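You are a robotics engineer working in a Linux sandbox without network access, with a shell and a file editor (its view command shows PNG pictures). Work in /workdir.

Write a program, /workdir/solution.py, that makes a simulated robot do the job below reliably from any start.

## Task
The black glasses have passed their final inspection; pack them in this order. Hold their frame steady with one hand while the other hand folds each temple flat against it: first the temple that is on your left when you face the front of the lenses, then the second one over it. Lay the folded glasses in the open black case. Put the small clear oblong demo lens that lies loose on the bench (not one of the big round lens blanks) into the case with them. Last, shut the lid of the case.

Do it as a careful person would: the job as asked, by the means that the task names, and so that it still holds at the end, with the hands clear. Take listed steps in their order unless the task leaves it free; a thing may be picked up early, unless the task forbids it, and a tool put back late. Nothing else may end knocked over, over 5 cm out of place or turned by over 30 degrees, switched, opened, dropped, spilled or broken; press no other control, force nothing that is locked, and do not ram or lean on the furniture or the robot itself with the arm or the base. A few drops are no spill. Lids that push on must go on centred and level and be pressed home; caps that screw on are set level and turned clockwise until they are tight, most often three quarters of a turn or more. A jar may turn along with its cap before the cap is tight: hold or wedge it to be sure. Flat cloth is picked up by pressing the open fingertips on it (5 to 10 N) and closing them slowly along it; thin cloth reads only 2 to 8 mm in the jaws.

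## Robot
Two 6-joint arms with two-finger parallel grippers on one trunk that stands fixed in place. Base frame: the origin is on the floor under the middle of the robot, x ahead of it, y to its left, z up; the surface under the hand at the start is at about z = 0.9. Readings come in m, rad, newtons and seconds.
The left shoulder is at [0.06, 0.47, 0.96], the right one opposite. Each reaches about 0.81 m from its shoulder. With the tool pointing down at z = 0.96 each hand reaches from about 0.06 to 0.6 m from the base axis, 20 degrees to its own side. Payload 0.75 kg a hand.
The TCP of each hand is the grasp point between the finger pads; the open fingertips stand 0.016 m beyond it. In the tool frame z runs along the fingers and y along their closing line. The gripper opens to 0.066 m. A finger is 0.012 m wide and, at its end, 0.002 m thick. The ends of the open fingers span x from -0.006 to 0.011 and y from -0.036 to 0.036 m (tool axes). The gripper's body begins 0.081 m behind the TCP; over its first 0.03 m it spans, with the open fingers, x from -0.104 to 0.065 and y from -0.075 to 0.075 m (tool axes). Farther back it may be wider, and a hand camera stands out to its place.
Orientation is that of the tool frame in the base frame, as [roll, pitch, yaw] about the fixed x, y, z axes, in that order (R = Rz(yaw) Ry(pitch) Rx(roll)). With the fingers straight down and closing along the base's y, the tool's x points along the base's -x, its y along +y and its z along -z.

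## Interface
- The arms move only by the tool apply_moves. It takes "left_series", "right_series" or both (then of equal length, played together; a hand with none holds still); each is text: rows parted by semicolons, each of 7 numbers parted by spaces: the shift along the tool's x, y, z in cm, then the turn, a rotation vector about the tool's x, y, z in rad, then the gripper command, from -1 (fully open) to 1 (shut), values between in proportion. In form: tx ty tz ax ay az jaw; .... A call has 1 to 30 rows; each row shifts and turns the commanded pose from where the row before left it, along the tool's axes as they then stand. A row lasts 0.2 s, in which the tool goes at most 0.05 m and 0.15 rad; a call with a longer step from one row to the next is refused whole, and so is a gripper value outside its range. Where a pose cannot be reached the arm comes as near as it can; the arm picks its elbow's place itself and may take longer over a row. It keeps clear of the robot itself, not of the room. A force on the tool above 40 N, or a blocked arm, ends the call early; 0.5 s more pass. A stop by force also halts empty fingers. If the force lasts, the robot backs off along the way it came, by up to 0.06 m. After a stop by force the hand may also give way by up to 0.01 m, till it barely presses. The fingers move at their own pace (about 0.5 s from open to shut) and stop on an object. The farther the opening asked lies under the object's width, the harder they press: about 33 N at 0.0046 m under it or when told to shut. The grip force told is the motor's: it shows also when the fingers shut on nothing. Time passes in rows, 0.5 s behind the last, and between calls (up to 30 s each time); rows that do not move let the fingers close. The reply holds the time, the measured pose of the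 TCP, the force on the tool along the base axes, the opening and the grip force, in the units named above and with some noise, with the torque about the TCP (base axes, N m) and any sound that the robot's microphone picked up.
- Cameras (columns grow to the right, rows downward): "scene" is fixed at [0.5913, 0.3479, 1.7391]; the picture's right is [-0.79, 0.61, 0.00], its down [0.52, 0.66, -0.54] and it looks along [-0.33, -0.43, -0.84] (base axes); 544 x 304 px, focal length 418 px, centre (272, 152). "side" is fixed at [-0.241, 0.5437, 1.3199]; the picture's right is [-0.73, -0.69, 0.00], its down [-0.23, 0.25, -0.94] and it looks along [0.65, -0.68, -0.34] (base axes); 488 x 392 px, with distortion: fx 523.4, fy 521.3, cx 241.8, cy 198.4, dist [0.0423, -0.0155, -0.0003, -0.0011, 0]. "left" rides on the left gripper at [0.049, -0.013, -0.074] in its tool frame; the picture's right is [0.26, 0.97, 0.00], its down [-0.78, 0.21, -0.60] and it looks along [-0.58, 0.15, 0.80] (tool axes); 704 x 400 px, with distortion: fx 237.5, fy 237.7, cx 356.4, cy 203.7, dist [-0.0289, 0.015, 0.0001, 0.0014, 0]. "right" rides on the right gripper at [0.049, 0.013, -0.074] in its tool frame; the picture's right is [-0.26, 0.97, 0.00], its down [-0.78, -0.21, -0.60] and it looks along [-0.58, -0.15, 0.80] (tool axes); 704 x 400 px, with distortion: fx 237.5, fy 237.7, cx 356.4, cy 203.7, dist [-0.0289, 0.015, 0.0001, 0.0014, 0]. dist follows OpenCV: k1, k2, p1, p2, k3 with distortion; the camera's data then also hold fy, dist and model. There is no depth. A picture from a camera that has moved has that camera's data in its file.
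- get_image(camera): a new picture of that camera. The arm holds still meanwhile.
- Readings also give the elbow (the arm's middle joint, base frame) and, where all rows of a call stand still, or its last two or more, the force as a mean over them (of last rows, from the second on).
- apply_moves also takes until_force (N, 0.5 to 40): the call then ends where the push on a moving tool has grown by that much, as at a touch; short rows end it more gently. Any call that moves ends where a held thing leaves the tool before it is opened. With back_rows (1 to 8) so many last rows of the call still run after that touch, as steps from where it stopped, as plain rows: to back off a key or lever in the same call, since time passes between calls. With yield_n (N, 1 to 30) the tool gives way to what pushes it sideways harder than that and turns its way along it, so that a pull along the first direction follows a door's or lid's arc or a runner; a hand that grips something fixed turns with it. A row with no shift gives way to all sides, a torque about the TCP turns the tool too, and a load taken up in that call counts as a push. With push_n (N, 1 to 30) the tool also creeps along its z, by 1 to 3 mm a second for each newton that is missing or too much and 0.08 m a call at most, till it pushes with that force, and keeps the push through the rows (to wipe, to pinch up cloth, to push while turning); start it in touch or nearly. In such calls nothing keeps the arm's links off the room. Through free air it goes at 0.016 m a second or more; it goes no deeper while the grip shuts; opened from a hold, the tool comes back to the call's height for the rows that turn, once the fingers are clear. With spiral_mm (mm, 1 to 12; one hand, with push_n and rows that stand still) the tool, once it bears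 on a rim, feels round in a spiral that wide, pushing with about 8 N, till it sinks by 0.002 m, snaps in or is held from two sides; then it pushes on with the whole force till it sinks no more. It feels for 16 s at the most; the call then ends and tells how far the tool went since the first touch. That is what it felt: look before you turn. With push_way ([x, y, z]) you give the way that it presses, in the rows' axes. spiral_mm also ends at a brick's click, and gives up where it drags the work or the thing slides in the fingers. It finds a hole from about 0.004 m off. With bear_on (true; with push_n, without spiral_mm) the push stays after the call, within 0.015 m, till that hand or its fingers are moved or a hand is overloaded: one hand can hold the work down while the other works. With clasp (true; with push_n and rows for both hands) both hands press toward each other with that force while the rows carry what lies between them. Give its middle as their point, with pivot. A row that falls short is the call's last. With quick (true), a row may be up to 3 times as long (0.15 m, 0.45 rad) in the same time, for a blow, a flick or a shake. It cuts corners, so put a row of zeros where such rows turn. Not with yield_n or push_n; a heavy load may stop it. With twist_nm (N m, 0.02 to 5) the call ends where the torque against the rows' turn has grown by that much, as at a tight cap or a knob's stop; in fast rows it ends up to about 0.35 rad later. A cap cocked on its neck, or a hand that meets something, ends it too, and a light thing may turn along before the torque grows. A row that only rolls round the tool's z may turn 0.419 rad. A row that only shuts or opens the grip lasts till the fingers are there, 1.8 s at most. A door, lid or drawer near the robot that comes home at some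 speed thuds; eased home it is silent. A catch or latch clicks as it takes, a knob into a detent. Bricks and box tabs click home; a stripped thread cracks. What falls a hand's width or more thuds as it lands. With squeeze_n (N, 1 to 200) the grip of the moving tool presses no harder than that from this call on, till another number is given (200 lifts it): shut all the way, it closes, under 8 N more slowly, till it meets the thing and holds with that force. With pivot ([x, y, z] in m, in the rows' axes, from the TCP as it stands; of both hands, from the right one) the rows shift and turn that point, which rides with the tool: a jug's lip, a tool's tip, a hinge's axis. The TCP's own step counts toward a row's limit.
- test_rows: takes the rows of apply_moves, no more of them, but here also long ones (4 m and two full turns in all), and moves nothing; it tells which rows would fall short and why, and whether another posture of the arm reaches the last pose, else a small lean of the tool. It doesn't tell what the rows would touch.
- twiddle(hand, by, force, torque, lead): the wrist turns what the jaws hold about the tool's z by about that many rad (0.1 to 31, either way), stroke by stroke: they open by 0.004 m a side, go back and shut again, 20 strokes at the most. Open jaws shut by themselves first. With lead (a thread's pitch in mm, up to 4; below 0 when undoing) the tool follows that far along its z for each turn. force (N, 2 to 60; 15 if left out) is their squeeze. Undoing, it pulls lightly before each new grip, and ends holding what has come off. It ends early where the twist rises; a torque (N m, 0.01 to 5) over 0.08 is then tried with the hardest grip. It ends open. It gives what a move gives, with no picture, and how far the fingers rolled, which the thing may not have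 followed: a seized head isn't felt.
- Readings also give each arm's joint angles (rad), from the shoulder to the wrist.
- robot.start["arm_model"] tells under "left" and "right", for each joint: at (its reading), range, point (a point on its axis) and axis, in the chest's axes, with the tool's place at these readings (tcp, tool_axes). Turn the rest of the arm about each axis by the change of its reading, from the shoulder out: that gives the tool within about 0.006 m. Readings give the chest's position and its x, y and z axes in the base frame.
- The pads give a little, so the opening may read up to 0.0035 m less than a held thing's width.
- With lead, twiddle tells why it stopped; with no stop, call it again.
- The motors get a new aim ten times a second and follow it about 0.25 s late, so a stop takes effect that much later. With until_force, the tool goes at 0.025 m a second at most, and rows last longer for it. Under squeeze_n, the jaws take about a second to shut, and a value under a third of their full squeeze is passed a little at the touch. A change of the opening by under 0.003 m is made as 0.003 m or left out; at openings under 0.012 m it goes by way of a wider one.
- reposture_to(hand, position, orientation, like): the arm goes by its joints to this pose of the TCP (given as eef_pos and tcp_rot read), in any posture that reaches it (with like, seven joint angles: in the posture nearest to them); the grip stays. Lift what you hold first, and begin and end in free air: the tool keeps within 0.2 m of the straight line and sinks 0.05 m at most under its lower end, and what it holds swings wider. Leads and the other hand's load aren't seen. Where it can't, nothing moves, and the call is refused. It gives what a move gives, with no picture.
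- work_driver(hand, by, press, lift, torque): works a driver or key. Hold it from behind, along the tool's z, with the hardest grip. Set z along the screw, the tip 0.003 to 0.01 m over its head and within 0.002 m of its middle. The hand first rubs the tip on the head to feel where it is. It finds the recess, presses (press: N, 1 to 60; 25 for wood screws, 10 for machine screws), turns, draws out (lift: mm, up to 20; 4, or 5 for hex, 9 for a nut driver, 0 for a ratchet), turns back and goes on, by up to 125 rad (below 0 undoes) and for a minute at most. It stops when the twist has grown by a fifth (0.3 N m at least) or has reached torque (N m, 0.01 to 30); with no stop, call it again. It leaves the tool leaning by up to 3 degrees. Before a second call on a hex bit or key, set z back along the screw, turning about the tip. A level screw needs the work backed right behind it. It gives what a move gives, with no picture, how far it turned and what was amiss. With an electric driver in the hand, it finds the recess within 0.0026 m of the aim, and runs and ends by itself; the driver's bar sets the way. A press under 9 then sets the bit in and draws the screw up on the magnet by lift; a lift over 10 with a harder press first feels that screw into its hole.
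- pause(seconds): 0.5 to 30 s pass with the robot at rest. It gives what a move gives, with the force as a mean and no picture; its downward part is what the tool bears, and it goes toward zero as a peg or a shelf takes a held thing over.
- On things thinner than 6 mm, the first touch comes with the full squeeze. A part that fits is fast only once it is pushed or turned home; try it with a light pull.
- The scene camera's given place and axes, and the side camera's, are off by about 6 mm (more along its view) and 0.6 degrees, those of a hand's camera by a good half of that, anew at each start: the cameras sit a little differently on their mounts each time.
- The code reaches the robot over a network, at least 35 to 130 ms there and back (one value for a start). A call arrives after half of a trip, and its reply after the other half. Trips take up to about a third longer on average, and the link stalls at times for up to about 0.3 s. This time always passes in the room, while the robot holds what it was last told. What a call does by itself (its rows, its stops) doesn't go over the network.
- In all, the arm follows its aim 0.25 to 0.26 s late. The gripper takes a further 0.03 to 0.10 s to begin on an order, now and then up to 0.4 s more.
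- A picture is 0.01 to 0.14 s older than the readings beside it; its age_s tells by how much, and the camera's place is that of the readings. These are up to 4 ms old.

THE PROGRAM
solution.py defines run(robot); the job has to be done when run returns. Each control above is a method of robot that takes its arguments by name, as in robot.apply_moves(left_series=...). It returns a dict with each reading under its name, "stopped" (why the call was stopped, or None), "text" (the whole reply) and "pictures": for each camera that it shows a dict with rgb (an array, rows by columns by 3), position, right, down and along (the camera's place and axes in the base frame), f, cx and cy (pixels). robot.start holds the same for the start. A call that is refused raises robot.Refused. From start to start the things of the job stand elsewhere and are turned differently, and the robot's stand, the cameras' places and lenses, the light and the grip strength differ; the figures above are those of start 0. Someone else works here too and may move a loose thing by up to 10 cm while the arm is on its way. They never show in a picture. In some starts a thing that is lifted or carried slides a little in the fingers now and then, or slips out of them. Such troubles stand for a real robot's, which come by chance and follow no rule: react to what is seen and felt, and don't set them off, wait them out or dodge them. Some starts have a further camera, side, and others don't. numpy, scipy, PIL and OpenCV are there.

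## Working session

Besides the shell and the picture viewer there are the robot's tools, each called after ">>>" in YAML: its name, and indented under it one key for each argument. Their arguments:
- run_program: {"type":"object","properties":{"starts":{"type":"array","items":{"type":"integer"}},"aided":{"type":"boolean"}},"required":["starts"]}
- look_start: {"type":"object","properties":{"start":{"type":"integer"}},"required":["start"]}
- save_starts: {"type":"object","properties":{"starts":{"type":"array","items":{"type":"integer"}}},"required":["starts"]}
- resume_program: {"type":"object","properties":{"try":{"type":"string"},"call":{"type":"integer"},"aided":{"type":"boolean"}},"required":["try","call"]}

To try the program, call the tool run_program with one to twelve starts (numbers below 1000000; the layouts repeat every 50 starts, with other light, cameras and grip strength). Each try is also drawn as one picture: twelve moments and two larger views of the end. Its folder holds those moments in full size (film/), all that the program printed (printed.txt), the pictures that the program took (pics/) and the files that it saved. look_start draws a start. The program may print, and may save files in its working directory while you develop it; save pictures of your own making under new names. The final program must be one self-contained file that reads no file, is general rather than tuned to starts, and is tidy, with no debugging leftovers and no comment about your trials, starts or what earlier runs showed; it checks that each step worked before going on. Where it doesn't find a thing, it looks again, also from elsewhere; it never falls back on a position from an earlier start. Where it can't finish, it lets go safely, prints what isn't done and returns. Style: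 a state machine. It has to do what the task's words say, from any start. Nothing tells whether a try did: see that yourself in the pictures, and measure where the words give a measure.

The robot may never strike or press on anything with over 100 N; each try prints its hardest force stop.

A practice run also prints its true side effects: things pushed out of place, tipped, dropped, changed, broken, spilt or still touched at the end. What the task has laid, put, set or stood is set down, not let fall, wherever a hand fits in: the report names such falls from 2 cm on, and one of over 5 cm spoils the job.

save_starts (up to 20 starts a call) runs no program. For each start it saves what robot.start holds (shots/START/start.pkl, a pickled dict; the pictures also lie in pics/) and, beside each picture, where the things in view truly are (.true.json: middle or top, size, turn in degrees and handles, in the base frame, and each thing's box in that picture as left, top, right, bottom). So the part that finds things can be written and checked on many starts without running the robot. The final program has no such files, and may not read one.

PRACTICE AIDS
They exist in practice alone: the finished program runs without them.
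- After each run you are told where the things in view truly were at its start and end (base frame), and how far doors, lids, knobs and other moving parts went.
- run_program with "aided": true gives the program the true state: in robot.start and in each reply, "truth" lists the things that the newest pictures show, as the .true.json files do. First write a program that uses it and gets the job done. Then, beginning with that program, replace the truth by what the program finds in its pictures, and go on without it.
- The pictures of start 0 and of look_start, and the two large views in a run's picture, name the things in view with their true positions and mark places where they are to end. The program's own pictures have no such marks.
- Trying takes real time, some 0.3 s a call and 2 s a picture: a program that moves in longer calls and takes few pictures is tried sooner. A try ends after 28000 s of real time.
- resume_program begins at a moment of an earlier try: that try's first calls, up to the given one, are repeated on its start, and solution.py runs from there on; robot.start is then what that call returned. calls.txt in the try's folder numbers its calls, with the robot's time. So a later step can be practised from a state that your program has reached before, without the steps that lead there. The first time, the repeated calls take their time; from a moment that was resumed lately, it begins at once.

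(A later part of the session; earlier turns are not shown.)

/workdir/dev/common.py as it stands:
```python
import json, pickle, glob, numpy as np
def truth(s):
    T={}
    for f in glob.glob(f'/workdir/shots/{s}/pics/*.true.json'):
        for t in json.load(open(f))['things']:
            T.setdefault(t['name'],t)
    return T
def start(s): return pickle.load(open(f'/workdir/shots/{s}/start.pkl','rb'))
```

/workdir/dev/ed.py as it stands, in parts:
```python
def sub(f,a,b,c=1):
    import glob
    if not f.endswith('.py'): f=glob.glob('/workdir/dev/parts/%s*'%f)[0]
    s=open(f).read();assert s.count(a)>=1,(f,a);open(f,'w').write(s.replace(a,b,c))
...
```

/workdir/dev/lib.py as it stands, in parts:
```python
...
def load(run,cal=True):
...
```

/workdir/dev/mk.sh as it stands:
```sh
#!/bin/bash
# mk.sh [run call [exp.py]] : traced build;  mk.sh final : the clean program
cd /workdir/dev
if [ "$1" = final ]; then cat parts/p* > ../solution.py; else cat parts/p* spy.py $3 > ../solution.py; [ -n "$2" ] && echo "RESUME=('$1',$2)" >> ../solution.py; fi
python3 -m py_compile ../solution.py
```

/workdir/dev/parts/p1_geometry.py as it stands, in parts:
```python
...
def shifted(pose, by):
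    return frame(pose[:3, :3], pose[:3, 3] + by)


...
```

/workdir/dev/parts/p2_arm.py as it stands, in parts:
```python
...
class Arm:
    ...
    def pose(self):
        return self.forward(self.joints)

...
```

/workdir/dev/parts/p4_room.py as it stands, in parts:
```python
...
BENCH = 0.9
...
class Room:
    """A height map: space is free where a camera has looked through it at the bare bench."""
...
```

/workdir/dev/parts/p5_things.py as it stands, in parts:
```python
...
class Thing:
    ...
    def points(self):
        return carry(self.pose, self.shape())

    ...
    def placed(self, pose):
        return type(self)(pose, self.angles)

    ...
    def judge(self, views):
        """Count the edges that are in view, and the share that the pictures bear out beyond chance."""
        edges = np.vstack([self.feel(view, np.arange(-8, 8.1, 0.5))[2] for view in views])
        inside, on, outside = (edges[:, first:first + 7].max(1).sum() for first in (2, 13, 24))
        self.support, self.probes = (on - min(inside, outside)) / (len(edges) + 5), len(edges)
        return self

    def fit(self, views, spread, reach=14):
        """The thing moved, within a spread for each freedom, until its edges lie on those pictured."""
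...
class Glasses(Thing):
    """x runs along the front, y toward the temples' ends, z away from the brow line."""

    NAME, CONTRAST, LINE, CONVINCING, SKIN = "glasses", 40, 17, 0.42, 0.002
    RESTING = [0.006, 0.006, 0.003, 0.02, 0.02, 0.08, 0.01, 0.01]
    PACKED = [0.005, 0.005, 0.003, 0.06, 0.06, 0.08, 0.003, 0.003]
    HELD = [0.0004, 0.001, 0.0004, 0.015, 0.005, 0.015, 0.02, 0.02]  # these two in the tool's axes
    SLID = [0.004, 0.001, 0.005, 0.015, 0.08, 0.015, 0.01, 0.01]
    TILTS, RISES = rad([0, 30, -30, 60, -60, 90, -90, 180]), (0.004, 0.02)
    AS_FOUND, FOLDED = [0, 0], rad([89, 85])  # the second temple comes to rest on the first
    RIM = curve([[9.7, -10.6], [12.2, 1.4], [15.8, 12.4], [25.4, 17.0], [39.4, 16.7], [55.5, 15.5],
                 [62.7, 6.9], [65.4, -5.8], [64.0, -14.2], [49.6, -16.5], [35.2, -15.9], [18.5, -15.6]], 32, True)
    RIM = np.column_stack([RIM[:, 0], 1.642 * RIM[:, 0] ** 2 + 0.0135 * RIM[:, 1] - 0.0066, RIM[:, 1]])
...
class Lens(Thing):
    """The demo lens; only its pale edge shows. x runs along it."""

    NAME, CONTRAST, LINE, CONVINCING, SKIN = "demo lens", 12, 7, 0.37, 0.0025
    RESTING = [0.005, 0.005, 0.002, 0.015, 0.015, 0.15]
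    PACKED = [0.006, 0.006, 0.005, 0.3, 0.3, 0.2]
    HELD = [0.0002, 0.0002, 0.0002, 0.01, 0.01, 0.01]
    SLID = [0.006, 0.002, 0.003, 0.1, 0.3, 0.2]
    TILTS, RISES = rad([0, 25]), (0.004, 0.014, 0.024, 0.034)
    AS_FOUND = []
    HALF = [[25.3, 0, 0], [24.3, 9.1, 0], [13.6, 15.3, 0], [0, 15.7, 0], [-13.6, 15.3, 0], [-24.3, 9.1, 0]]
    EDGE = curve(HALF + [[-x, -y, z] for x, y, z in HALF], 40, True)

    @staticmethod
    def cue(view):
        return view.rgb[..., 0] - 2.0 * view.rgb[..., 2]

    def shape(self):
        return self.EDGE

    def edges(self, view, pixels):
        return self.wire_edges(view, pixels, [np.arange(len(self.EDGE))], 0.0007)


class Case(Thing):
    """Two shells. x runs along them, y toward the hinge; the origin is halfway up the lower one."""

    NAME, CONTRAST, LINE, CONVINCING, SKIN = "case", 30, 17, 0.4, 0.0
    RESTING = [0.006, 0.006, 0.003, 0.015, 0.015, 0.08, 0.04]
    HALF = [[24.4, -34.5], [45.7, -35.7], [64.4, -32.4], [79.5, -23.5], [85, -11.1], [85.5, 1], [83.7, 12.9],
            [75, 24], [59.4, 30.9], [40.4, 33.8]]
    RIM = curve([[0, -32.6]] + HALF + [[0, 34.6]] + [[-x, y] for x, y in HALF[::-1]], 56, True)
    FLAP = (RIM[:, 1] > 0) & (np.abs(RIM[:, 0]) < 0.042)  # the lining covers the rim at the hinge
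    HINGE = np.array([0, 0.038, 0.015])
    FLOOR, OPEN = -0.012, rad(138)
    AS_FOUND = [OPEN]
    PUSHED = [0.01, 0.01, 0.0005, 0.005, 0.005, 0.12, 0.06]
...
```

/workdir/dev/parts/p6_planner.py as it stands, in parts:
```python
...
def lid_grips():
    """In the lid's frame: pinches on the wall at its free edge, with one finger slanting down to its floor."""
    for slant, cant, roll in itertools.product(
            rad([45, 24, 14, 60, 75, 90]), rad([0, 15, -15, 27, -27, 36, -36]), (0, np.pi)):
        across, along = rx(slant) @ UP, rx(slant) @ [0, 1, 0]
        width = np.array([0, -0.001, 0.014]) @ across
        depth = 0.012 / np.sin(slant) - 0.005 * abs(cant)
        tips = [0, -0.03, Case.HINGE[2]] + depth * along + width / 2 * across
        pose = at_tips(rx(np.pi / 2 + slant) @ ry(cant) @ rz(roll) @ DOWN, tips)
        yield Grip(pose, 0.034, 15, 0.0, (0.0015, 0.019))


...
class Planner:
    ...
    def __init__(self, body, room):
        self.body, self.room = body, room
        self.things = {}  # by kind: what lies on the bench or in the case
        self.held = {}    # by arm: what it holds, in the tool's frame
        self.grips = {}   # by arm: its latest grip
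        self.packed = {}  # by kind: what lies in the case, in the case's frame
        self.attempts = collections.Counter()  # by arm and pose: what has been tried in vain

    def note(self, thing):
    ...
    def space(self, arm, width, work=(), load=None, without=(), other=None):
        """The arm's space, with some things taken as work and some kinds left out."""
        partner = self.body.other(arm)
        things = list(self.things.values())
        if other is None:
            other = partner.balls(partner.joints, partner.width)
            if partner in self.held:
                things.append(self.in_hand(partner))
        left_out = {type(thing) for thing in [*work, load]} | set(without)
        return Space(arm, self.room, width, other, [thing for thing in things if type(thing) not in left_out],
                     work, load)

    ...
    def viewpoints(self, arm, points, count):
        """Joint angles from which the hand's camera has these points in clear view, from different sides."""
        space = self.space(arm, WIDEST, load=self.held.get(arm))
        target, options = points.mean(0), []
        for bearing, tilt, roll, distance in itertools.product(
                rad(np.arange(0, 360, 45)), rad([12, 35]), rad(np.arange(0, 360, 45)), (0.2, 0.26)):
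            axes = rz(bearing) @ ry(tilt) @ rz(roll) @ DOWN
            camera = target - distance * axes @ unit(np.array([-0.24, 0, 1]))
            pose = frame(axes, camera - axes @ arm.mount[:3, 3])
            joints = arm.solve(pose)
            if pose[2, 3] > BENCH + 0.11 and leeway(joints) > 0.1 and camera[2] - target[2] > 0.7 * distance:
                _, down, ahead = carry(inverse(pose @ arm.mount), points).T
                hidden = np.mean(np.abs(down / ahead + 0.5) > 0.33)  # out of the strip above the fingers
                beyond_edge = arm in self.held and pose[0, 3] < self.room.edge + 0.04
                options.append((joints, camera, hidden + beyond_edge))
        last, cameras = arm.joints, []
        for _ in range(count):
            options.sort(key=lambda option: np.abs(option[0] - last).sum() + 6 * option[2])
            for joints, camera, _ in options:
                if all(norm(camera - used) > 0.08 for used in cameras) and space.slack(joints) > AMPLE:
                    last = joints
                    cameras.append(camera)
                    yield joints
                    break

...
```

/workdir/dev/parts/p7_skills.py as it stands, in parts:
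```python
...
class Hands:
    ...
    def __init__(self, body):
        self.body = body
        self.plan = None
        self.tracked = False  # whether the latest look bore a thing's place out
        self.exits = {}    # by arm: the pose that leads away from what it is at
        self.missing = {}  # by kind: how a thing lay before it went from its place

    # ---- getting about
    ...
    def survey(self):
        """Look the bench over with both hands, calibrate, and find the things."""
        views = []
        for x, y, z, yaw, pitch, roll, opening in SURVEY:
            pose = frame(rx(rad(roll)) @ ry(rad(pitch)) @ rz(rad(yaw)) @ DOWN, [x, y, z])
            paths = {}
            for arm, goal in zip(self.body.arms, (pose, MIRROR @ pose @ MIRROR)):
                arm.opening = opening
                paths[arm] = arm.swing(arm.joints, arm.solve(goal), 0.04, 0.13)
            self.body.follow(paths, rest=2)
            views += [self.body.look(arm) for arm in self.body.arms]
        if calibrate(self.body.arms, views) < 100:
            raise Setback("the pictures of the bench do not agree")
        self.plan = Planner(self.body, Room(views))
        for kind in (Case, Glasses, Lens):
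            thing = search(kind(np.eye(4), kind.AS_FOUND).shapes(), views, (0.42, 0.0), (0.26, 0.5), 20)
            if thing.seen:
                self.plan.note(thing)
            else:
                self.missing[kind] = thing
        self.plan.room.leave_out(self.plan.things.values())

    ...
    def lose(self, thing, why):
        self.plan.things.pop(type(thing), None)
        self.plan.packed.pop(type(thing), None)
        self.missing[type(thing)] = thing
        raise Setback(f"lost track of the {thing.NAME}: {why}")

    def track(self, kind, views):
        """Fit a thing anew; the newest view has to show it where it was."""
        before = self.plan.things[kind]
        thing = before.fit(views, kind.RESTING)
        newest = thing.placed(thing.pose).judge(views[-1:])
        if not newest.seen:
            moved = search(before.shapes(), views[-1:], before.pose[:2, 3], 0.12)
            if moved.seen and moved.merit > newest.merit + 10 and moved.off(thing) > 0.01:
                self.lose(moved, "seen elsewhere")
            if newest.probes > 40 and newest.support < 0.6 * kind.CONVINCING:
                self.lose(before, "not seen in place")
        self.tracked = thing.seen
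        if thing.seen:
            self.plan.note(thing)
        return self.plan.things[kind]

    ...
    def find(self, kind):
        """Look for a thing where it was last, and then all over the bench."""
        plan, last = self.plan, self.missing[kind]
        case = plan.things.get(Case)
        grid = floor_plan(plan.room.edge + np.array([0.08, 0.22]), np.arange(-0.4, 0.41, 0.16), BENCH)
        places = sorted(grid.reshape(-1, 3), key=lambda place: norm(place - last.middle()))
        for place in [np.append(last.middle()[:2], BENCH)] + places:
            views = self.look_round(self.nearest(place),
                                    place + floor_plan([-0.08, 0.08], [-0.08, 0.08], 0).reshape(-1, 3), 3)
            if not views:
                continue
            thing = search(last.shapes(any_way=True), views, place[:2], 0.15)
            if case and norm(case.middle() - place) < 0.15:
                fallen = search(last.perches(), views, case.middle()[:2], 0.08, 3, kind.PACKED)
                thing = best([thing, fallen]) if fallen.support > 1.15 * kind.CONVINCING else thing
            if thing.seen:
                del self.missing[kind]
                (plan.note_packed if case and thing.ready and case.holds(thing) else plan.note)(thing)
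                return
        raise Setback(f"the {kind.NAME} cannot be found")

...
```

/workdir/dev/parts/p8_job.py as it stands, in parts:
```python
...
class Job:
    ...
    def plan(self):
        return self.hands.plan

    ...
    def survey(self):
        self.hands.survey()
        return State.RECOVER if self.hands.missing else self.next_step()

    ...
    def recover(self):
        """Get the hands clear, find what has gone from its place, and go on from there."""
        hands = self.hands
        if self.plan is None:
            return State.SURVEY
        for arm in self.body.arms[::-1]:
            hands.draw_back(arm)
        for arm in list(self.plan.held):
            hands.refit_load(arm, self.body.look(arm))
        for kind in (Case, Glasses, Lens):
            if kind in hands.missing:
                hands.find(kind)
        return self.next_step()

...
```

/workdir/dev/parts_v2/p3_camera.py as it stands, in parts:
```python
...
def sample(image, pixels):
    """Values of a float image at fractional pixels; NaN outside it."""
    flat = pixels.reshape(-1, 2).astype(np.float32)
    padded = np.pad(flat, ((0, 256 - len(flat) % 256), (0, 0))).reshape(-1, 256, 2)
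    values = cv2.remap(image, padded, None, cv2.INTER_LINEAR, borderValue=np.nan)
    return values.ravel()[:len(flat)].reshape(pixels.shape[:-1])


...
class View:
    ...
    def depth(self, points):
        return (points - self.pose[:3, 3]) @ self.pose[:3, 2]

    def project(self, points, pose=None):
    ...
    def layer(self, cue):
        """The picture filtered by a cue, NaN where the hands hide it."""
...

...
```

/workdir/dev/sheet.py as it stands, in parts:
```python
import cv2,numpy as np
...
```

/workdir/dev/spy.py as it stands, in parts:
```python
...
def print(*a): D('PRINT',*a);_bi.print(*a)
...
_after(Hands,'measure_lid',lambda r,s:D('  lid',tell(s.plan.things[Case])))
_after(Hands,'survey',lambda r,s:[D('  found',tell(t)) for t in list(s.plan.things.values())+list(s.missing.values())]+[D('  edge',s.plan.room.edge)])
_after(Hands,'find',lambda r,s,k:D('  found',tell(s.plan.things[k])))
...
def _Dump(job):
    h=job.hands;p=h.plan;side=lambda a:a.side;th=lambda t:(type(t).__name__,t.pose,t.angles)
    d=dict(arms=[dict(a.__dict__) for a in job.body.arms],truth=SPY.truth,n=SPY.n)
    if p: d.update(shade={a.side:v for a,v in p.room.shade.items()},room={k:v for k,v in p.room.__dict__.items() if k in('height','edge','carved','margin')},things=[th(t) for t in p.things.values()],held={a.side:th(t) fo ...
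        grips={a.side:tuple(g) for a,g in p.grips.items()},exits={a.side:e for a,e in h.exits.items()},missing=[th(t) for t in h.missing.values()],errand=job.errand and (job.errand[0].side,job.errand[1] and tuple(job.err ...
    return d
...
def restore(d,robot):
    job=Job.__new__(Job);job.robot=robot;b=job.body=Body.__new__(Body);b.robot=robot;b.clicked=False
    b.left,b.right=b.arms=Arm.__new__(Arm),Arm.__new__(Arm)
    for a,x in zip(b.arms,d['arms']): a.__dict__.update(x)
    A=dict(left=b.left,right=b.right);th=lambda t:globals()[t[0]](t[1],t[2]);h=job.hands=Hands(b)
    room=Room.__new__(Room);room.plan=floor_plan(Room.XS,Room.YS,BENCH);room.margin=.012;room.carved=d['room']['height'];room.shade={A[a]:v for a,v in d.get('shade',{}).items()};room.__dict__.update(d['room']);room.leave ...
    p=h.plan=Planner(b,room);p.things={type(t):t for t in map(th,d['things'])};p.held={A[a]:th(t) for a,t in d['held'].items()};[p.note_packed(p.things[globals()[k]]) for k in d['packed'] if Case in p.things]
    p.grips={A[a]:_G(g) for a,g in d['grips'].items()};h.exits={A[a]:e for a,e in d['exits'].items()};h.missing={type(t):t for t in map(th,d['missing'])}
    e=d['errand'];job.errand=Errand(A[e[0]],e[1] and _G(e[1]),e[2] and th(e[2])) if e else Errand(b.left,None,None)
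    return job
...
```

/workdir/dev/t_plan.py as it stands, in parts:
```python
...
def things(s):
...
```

```bash
cd /workdir/dev; cat ed.py; grep -h "lose " ../runs/02*/trace.txt | awk '{print $4, $(NF-2), $(NF-1), $NF}' | sort | uniq -c; cat > t_x.py <<'E'
from lib import *
rng=np.random.default_rng(0)
from multiprocessing import Pool
def one(run):
    L,b,V=load(run);R=Room(V[:16]);out=[]
    for f in L['fits']:
        if f[1]=='track' and f[2]=='Case':
            t=Case(f[3],f[4]);v=[v for v in V if v.n==f[5][-1]][0]
            sh=lambda t:np.nanmean(sample(v.layer(R.bare),v.project(t.points()[v.depth(t.points())>.02])))
            o=[]
            for k in range(6):
                a=rng.uniform(0,6.28);m=t.placed(shifted(t.pose,rng.uniform(.03,.1)*np.array([np.cos(a),np.sin(a),0]))).fit([v],Case.RESTING);o.append((sh(m),m.support))
            out.append((sh(t),t.placed(t.pose).judge([v]).support,np.array(o)))
    return out
runs=[os.path.basename(r) for r in sorted(glob.glob('/workdir/runs/024_*'))]
with Pool(5) as p: O=sum(p.map(one,runs),[])
a=np.array([o[0] for o in O]);print(len(a),np.percentile(a,[50,90,99,100]))
m=np.vstack([o[2] for o in O]);print(np.nanpercentile(m[:,0],[1,5,10,25,50]),np.isnan(m[:,0]).mean(),np.percentile(m[:,1],[50,75,90,95,99]))
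print('caught by support',(m[:,1]<.24).mean(),'bare .1',(m[:,0]>.1).mean(),'bare>.1 or sup<.12',((m[:,0]>.1)|(m[:,1]<.12)).mean())
print(np.sort([o[1] for o in O])[:15])
E
nproc; python3 t_x.py 2>&1 | grep -v Warn
```

```text
def sub(f,a,b,c=1):
    import glob
    if not f.endswith('.py'): f=glob.glob('/workdir/dev/parts/%s*'%f)[0]
    s=open(f).read();assert s.count(a)>=1,(f,a);open(f,'w').write(s.replace(a,b,c))
def cut(f,a,z,b):
    """replace from a up to (not including) z"""
    import glob
    f=glob.glob('/workdir/dev/parts/%s*'%f)[0];s=open(f).read();i=s.index(a);j=s.index(z,i+1) if z else len(s);open(f,'w').write(s[:i]+b+s[j:])
      1 Case 0.52/162 seen elsewhere
      7 Case seen in place
      1 Lens 0.49/48 seen elsewhere
      1 Lens 0.71/80 seen elsewhere
      1 Lens 0.74/80 seen elsewhere
      1 Lens 0.82/72 seen elsewhere
      1 Lens 0.85/80 seen elsewhere
      1 Lens 0.86/62 seen elsewhere
      1 Lens from close by
      1 Lens in the case
      3 Lens of the fingers
      1 Lens seen in place
      1 TAKE_LENS: from close by
2
  sh=lambda t:np.nanmean(sample(v.layer(R.bare),v.project(t.points()[v.depth(t.points())>.02])))
135 [0.     0.0263 0.1352 0.1409]
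[0.     0.0011 0.0265 0.1172 0.2538] 0.003703703703703704 [0.09   0.1345 0.1877 0.2281 0.3317]
caught by support 0.9580246913580247 bare .1 0.7728395061728395 bare>.1 or sup<.12 0.9098765432098765
[0.2763 0.3078 0.3313 0.3454 0.353  0.3776 0.3811 0.3866 0.3935 0.4    0.4529 0.4565 0.4639 0.4658 0.4712]
```

```bash
cd /workdir/dev; cp -r parts parts_v3; python3 - <<'E'
from ed import *
sub('p5','''    NAME, CONTRAST, LINE, CONVINCING, SKIN = "glasses", 40, 17, 0.42, 0.002
''','''    NAME, CONTRAST, LINE, SKIN = "glasses", 40, 17, 0.002
    CONVINCING, DOUBTFUL = 0.42, 0.25
''')
sub('p5','''    NAME, CONTRAST, LINE, CONVINCING, SKIN = "demo lens", 12, 7, 0.37, 0.0025
''','''    NAME, CONTRAST, LINE, SKIN = "demo lens", 12, 7, 0.0025
    CONVINCING, DOUBTFUL = 0.37, 0.22
''')
sub('p5','''    NAME, CONTRAST, LINE, CONVINCING, SKIN = "case", 30, 17, 0.4, 0.0
''','''    NAME, CONTRAST, LINE, SKIN = "case", 30, 17, 0.0
    CONVINCING, DOUBTFUL = 0.4, 0.14
''')
sub('p7','newest.support < 0.6 * kind.CONVINCING','newest.support < kind.DOUBTFUL')
# what has gone from its place is known to the planner
sub('p7','''        self.missing = {}  # by kind: how a thing lay before it went from its place
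''','')
sub('p7','''        self.exits = {}    # by arm''','''        self.exits = {}       # by arm''')
sub('p7','self.missing[kind] = thing','self.plan.missing[kind] = thing')
sub('p7','self.missing[type(thing)] = thing','self.plan.missing[type(thing)] = thing')
sub('p7','plan, last = self.plan, self.missing[kind]','plan, last = self.plan, self.plan.missing[kind]')
sub('p7','del self.missing[kind]','del plan.missing[kind]')
sub('p8','State.RECOVER if self.hands.missing else','State.RECOVER if self.plan.missing else')
sub('p8','if kind in hands.missing:','if kind in self.plan.missing:')
sub('p6','''        self.things = {}  # by kind: what lies on the bench or in the case
        self.held = {}    # by arm: what it holds, in the tool's frame
        self.grips = {}   # by arm: its latest grip
        self.packed = {}  # by kind: what lies in the case, in the case's frame
''','''        self.things = {}   # by kind: what lies on the bench or in the case
        self.held = {}     # by arm: what it holds, in the tool's frame
        self.grips = {}    # by arm: its latest grip
        self.packed = {}   # by kind: what lies in the case, in the case's frame
        self.missing = {}  # by kind: how a thing lay before it went from its place
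''')
sub('p6','''        things = list(self.things.values())
        if other is None:''','''        things = list(self.things.values())
        if Case in self.missing:
            things.append(self.missing[Case])
        if other is None:''')
sub('p6','''        target, options = points.mean(0), []
''','''        target, options = points.mean(0), []
        lowest = BENCH + (0.145 if Case in self.missing else 0.11)
''')
sub('p6','if pose[2, 3] > BENCH + 0.11 and','if pose[2, 3] > lowest and')
sub('p6','rad([45, 24, 14, 60, 75, 90])','rad([45, 24, 14, 90])')
sub('spy.py','list(s.missing.values())','list(s.plan.missing.values())')
sub('spy.py','for t in h.missing.values()]','for t in p.missing.values()]')
sub('spy.py',"h.missing={type(t)","p.missing={type(t)")
E
cat t_plan.py; cat t_real.py
```

```text
from lib import *
import time
def synth(s,base):
    """room of a start made by shifting a real map"""
    r=copy.copy(base);d=SHIFT[s];r.height=ndimage.shift(base.height,(round(d[0]/.01),round(d[1]/.01)),order=0,mode='nearest');r.edge=base.edge+d[0];r.carved=r.height;r.margin=.012;return r
def things(s):
    T=truth(s);C=objT(T['glasses case']);c=Case(C,[rad(138)])
    if T['glasses case']['tilt']>30: c=c.placed(C@frame(rx(-rad(42))))
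    return {Glasses:Glasses(objT(T['glasses']),[0,0]),Case:c,Lens:Lens(objT(T['demo lens']))}
def shift(s):
    T,T0=truth(s),truth(0)
    for n in('lens spray','precision screwdriver','rinse bottle','spray button'):
        if n in T: return np.subtract(T[n]['centre'],T0[n]['centre'])[:2]
    E=[t for f in glob.glob(f'/workdir/shots/{s}/pics/*.true.json') for t in __import__('json').load(open(f))['things'] if t['name']=='lens envelope']
    if E:
        x=E[0]['centre'][0]-.547;y=min(t['centre'][1] for t in E)+.12;return np.array([round(x/.05)*.05,round(y/.05)*.05])
    return np.array([.1,0])
SHIFT={s:shift(s) for s in range(40)}
def lean(g): return round(deg(np.arccos(-g.pose[2,2])))
base=Room.__new__(Room);base.__dict__.update(pickle.load(open('/workdir/dev/room0.pkl','rb')));base.height[(base.height<.13)&(base.plan[...,0]<.48)]=0
def setup(s,T=None):
    b=Body(Fake(start(s)));r=synth(s,base);P=Planner(b,r);P.things=T or things(s);r.leave_out(P.things.values())
    for a in b.arms: a.read=P.home(a)
    return b,P
def lidinfo(g,goal): return 'lid %.0f%s phi %.0f c%.0f'%(deg(goal[0]),'P' if goal[1] else '',deg(np.arctan2(g.pose[2,2],g.pose[1,2])),deg(np.arcsin(g.pose[0,2])))
def dry(b,P):
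    out=[]
    try:
        if P.things[Case].tipped:
            out.append('right %.0f'%deg(np.arccos(-P.push_axes(P.rim_sweep)[2,2])));P.note(P.things[Case].standing(Case.OPEN))
        for kind in(Glasses,Lens):
            for k in range(5):
                th=P.things[kind];e=P.errand(th);P.grips[e.arm]=e.grip;o='%s%d/%.0f'%(e.arm.side[0],lean(e.grip),1e3*P.grip_slack(e.arm,th,e.grip,-1));load_=th.placed(inverse(e.grip.pose))
                if e.spot: out.append(o+'>(%.2f %.2f %.0f)'%(*e.spot.pose[:2,3],deg(heading(e.spot.pose))));P.note(e.spot);continue
                if not th.ready:
                    q,sl=P.station(e.arm,load_);o+=' st%.0f z%.2f'%(sl*1e3,(e.arm.forward(q)@load_.pose)[2,3]);load_=load_.bent(FOLDED)
                be,sl=P.stowage(e.arm,load_,-.004)
                if be is None:
                    P.held[e.arm]=load_;e.arm.read=q;del P.things[kind];sp=P.free_spot(e.arm);P.held={};e.arm.read=P.home(e.arm);P.note(sp);out.append(o+' down(%.2f %.2f)'%tuple(sp.pose[:2,3]));continue
                out.append(o+' sw%.0f'%(sl*1e3));P.note_packed(load_.placed(P.things[Case].pose@be[0]));break
            else: raise Setback('loop')
            out.append('|')
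        for k in range(4):
            now=P.things[Case].angles[0]
            if now<=rad(92): break
            goals=[(rad(76),0.),(rad(82),0.),(rad(88),0.),(rad(88),.025)]+[(now-st,0.) for st in rad([35,20]) if now-st>rad(88)]
            t=P.lid_turn(goals)
            if not t: out.append('!!STUCK %.0f'%deg(now));break
            out.append(lidinfo(*t));P.note(P.things[Case].standing(*t[1]))
        out.append('push %.0f'%deg(np.arccos(-P.push_axes(P.lid_sweep)[2,2])))
    except Setback as e: out.append('!!'+str(e))
    return ' '.join(out)
if __name__=='__main__':
  for s in map(int,sys.argv[1:]) if sys.argv[1:] else range(40):
    t=time.time();print(s,dry(*setup(s)),'%.0fs'%(time.time()-t))
# dry plans in the rooms that real surveys gave
from t_plan import *
def real(run,V=None):
    L,b,V=load(run);j=state(run);P=Planner(b,Room(V[:16]));P.things=j.plan.things;P.room.leave_out(P.things.values())
    for a in b.arms: a.read=P.home(a)-a.zero;a.width=WIDEST
    return b,P
if __name__=='__main__':
    ims=[]
    for r in sys.argv[1:]:
        b,P=real(r);ims.append(roommap(P));t=time.time();print(r,dry(b,P),'%.0fs'%(time.time()-t))
    gallery(ims,2,(550,275),sys.argv[1:])
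```

```bash
cd /workdir/dev; (python3 t_plan.py $(seq 0 19) > /tmp/a.txt &  python3 t_plan.py $(seq 20 39) > /tmp/b.txt; wait); cat /tmp/a.txt /tmp/b.txt | sed -E 's/^([0-9]+) .*\| /\1 /' | grep -v "^[0-9]* lid 76 phi [0-9]* c-*[0-9]* push [0-9]* [0-9]*s"; grep '!!' /tmp/a.txt /tmp/b.txt
```

```text
0 lid 82 phi 14 c15 push 0 3s
15 lid 103 phi 90 c-15 lid 76 phi 45 c0 push 20 3s
16 lid 103 phi 90 c0 lid 76 phi 45 c0 push 20 3s
26 lid 118 phi 90 c15 lid 76 phi 45 c15 push 22 8s
38 lid 103 phi 90 c0 lid 76 phi 45 c0 push 36 5s
```

```bash
cd /workdir/dev; python3 t_real.py 022_start5 022_start36 024_start19 021_start4 2>&1 | tail -5; ./mk.sh
```

```text
022_start5 l34/6 st12 z1.00 sw12 | r0/12>(0.33 -0.00 20) l0/12 sw12 | lid 76 phi 45 c-36 push 0 2s
022_start36 right 20 l24/12 st12 z0.95 sw12 | r10/12>(0.41 -0.00 -20) l20/12 sw12 | lid 76 phi 45 c27 push 20 2s
024_start19 l34/12 st12 z0.95 sw7 | r0/12>(0.33 -0.00 -20) l10/12 sw12 | lid 76 phi 45 c36 push 20 2s
021_start4 r24/12 st12 z0.95 sw12 | r20/11>(0.37 -0.00 -20) l0/12 sw12 | lid 76 phi 45 c15 push 0 2s
```

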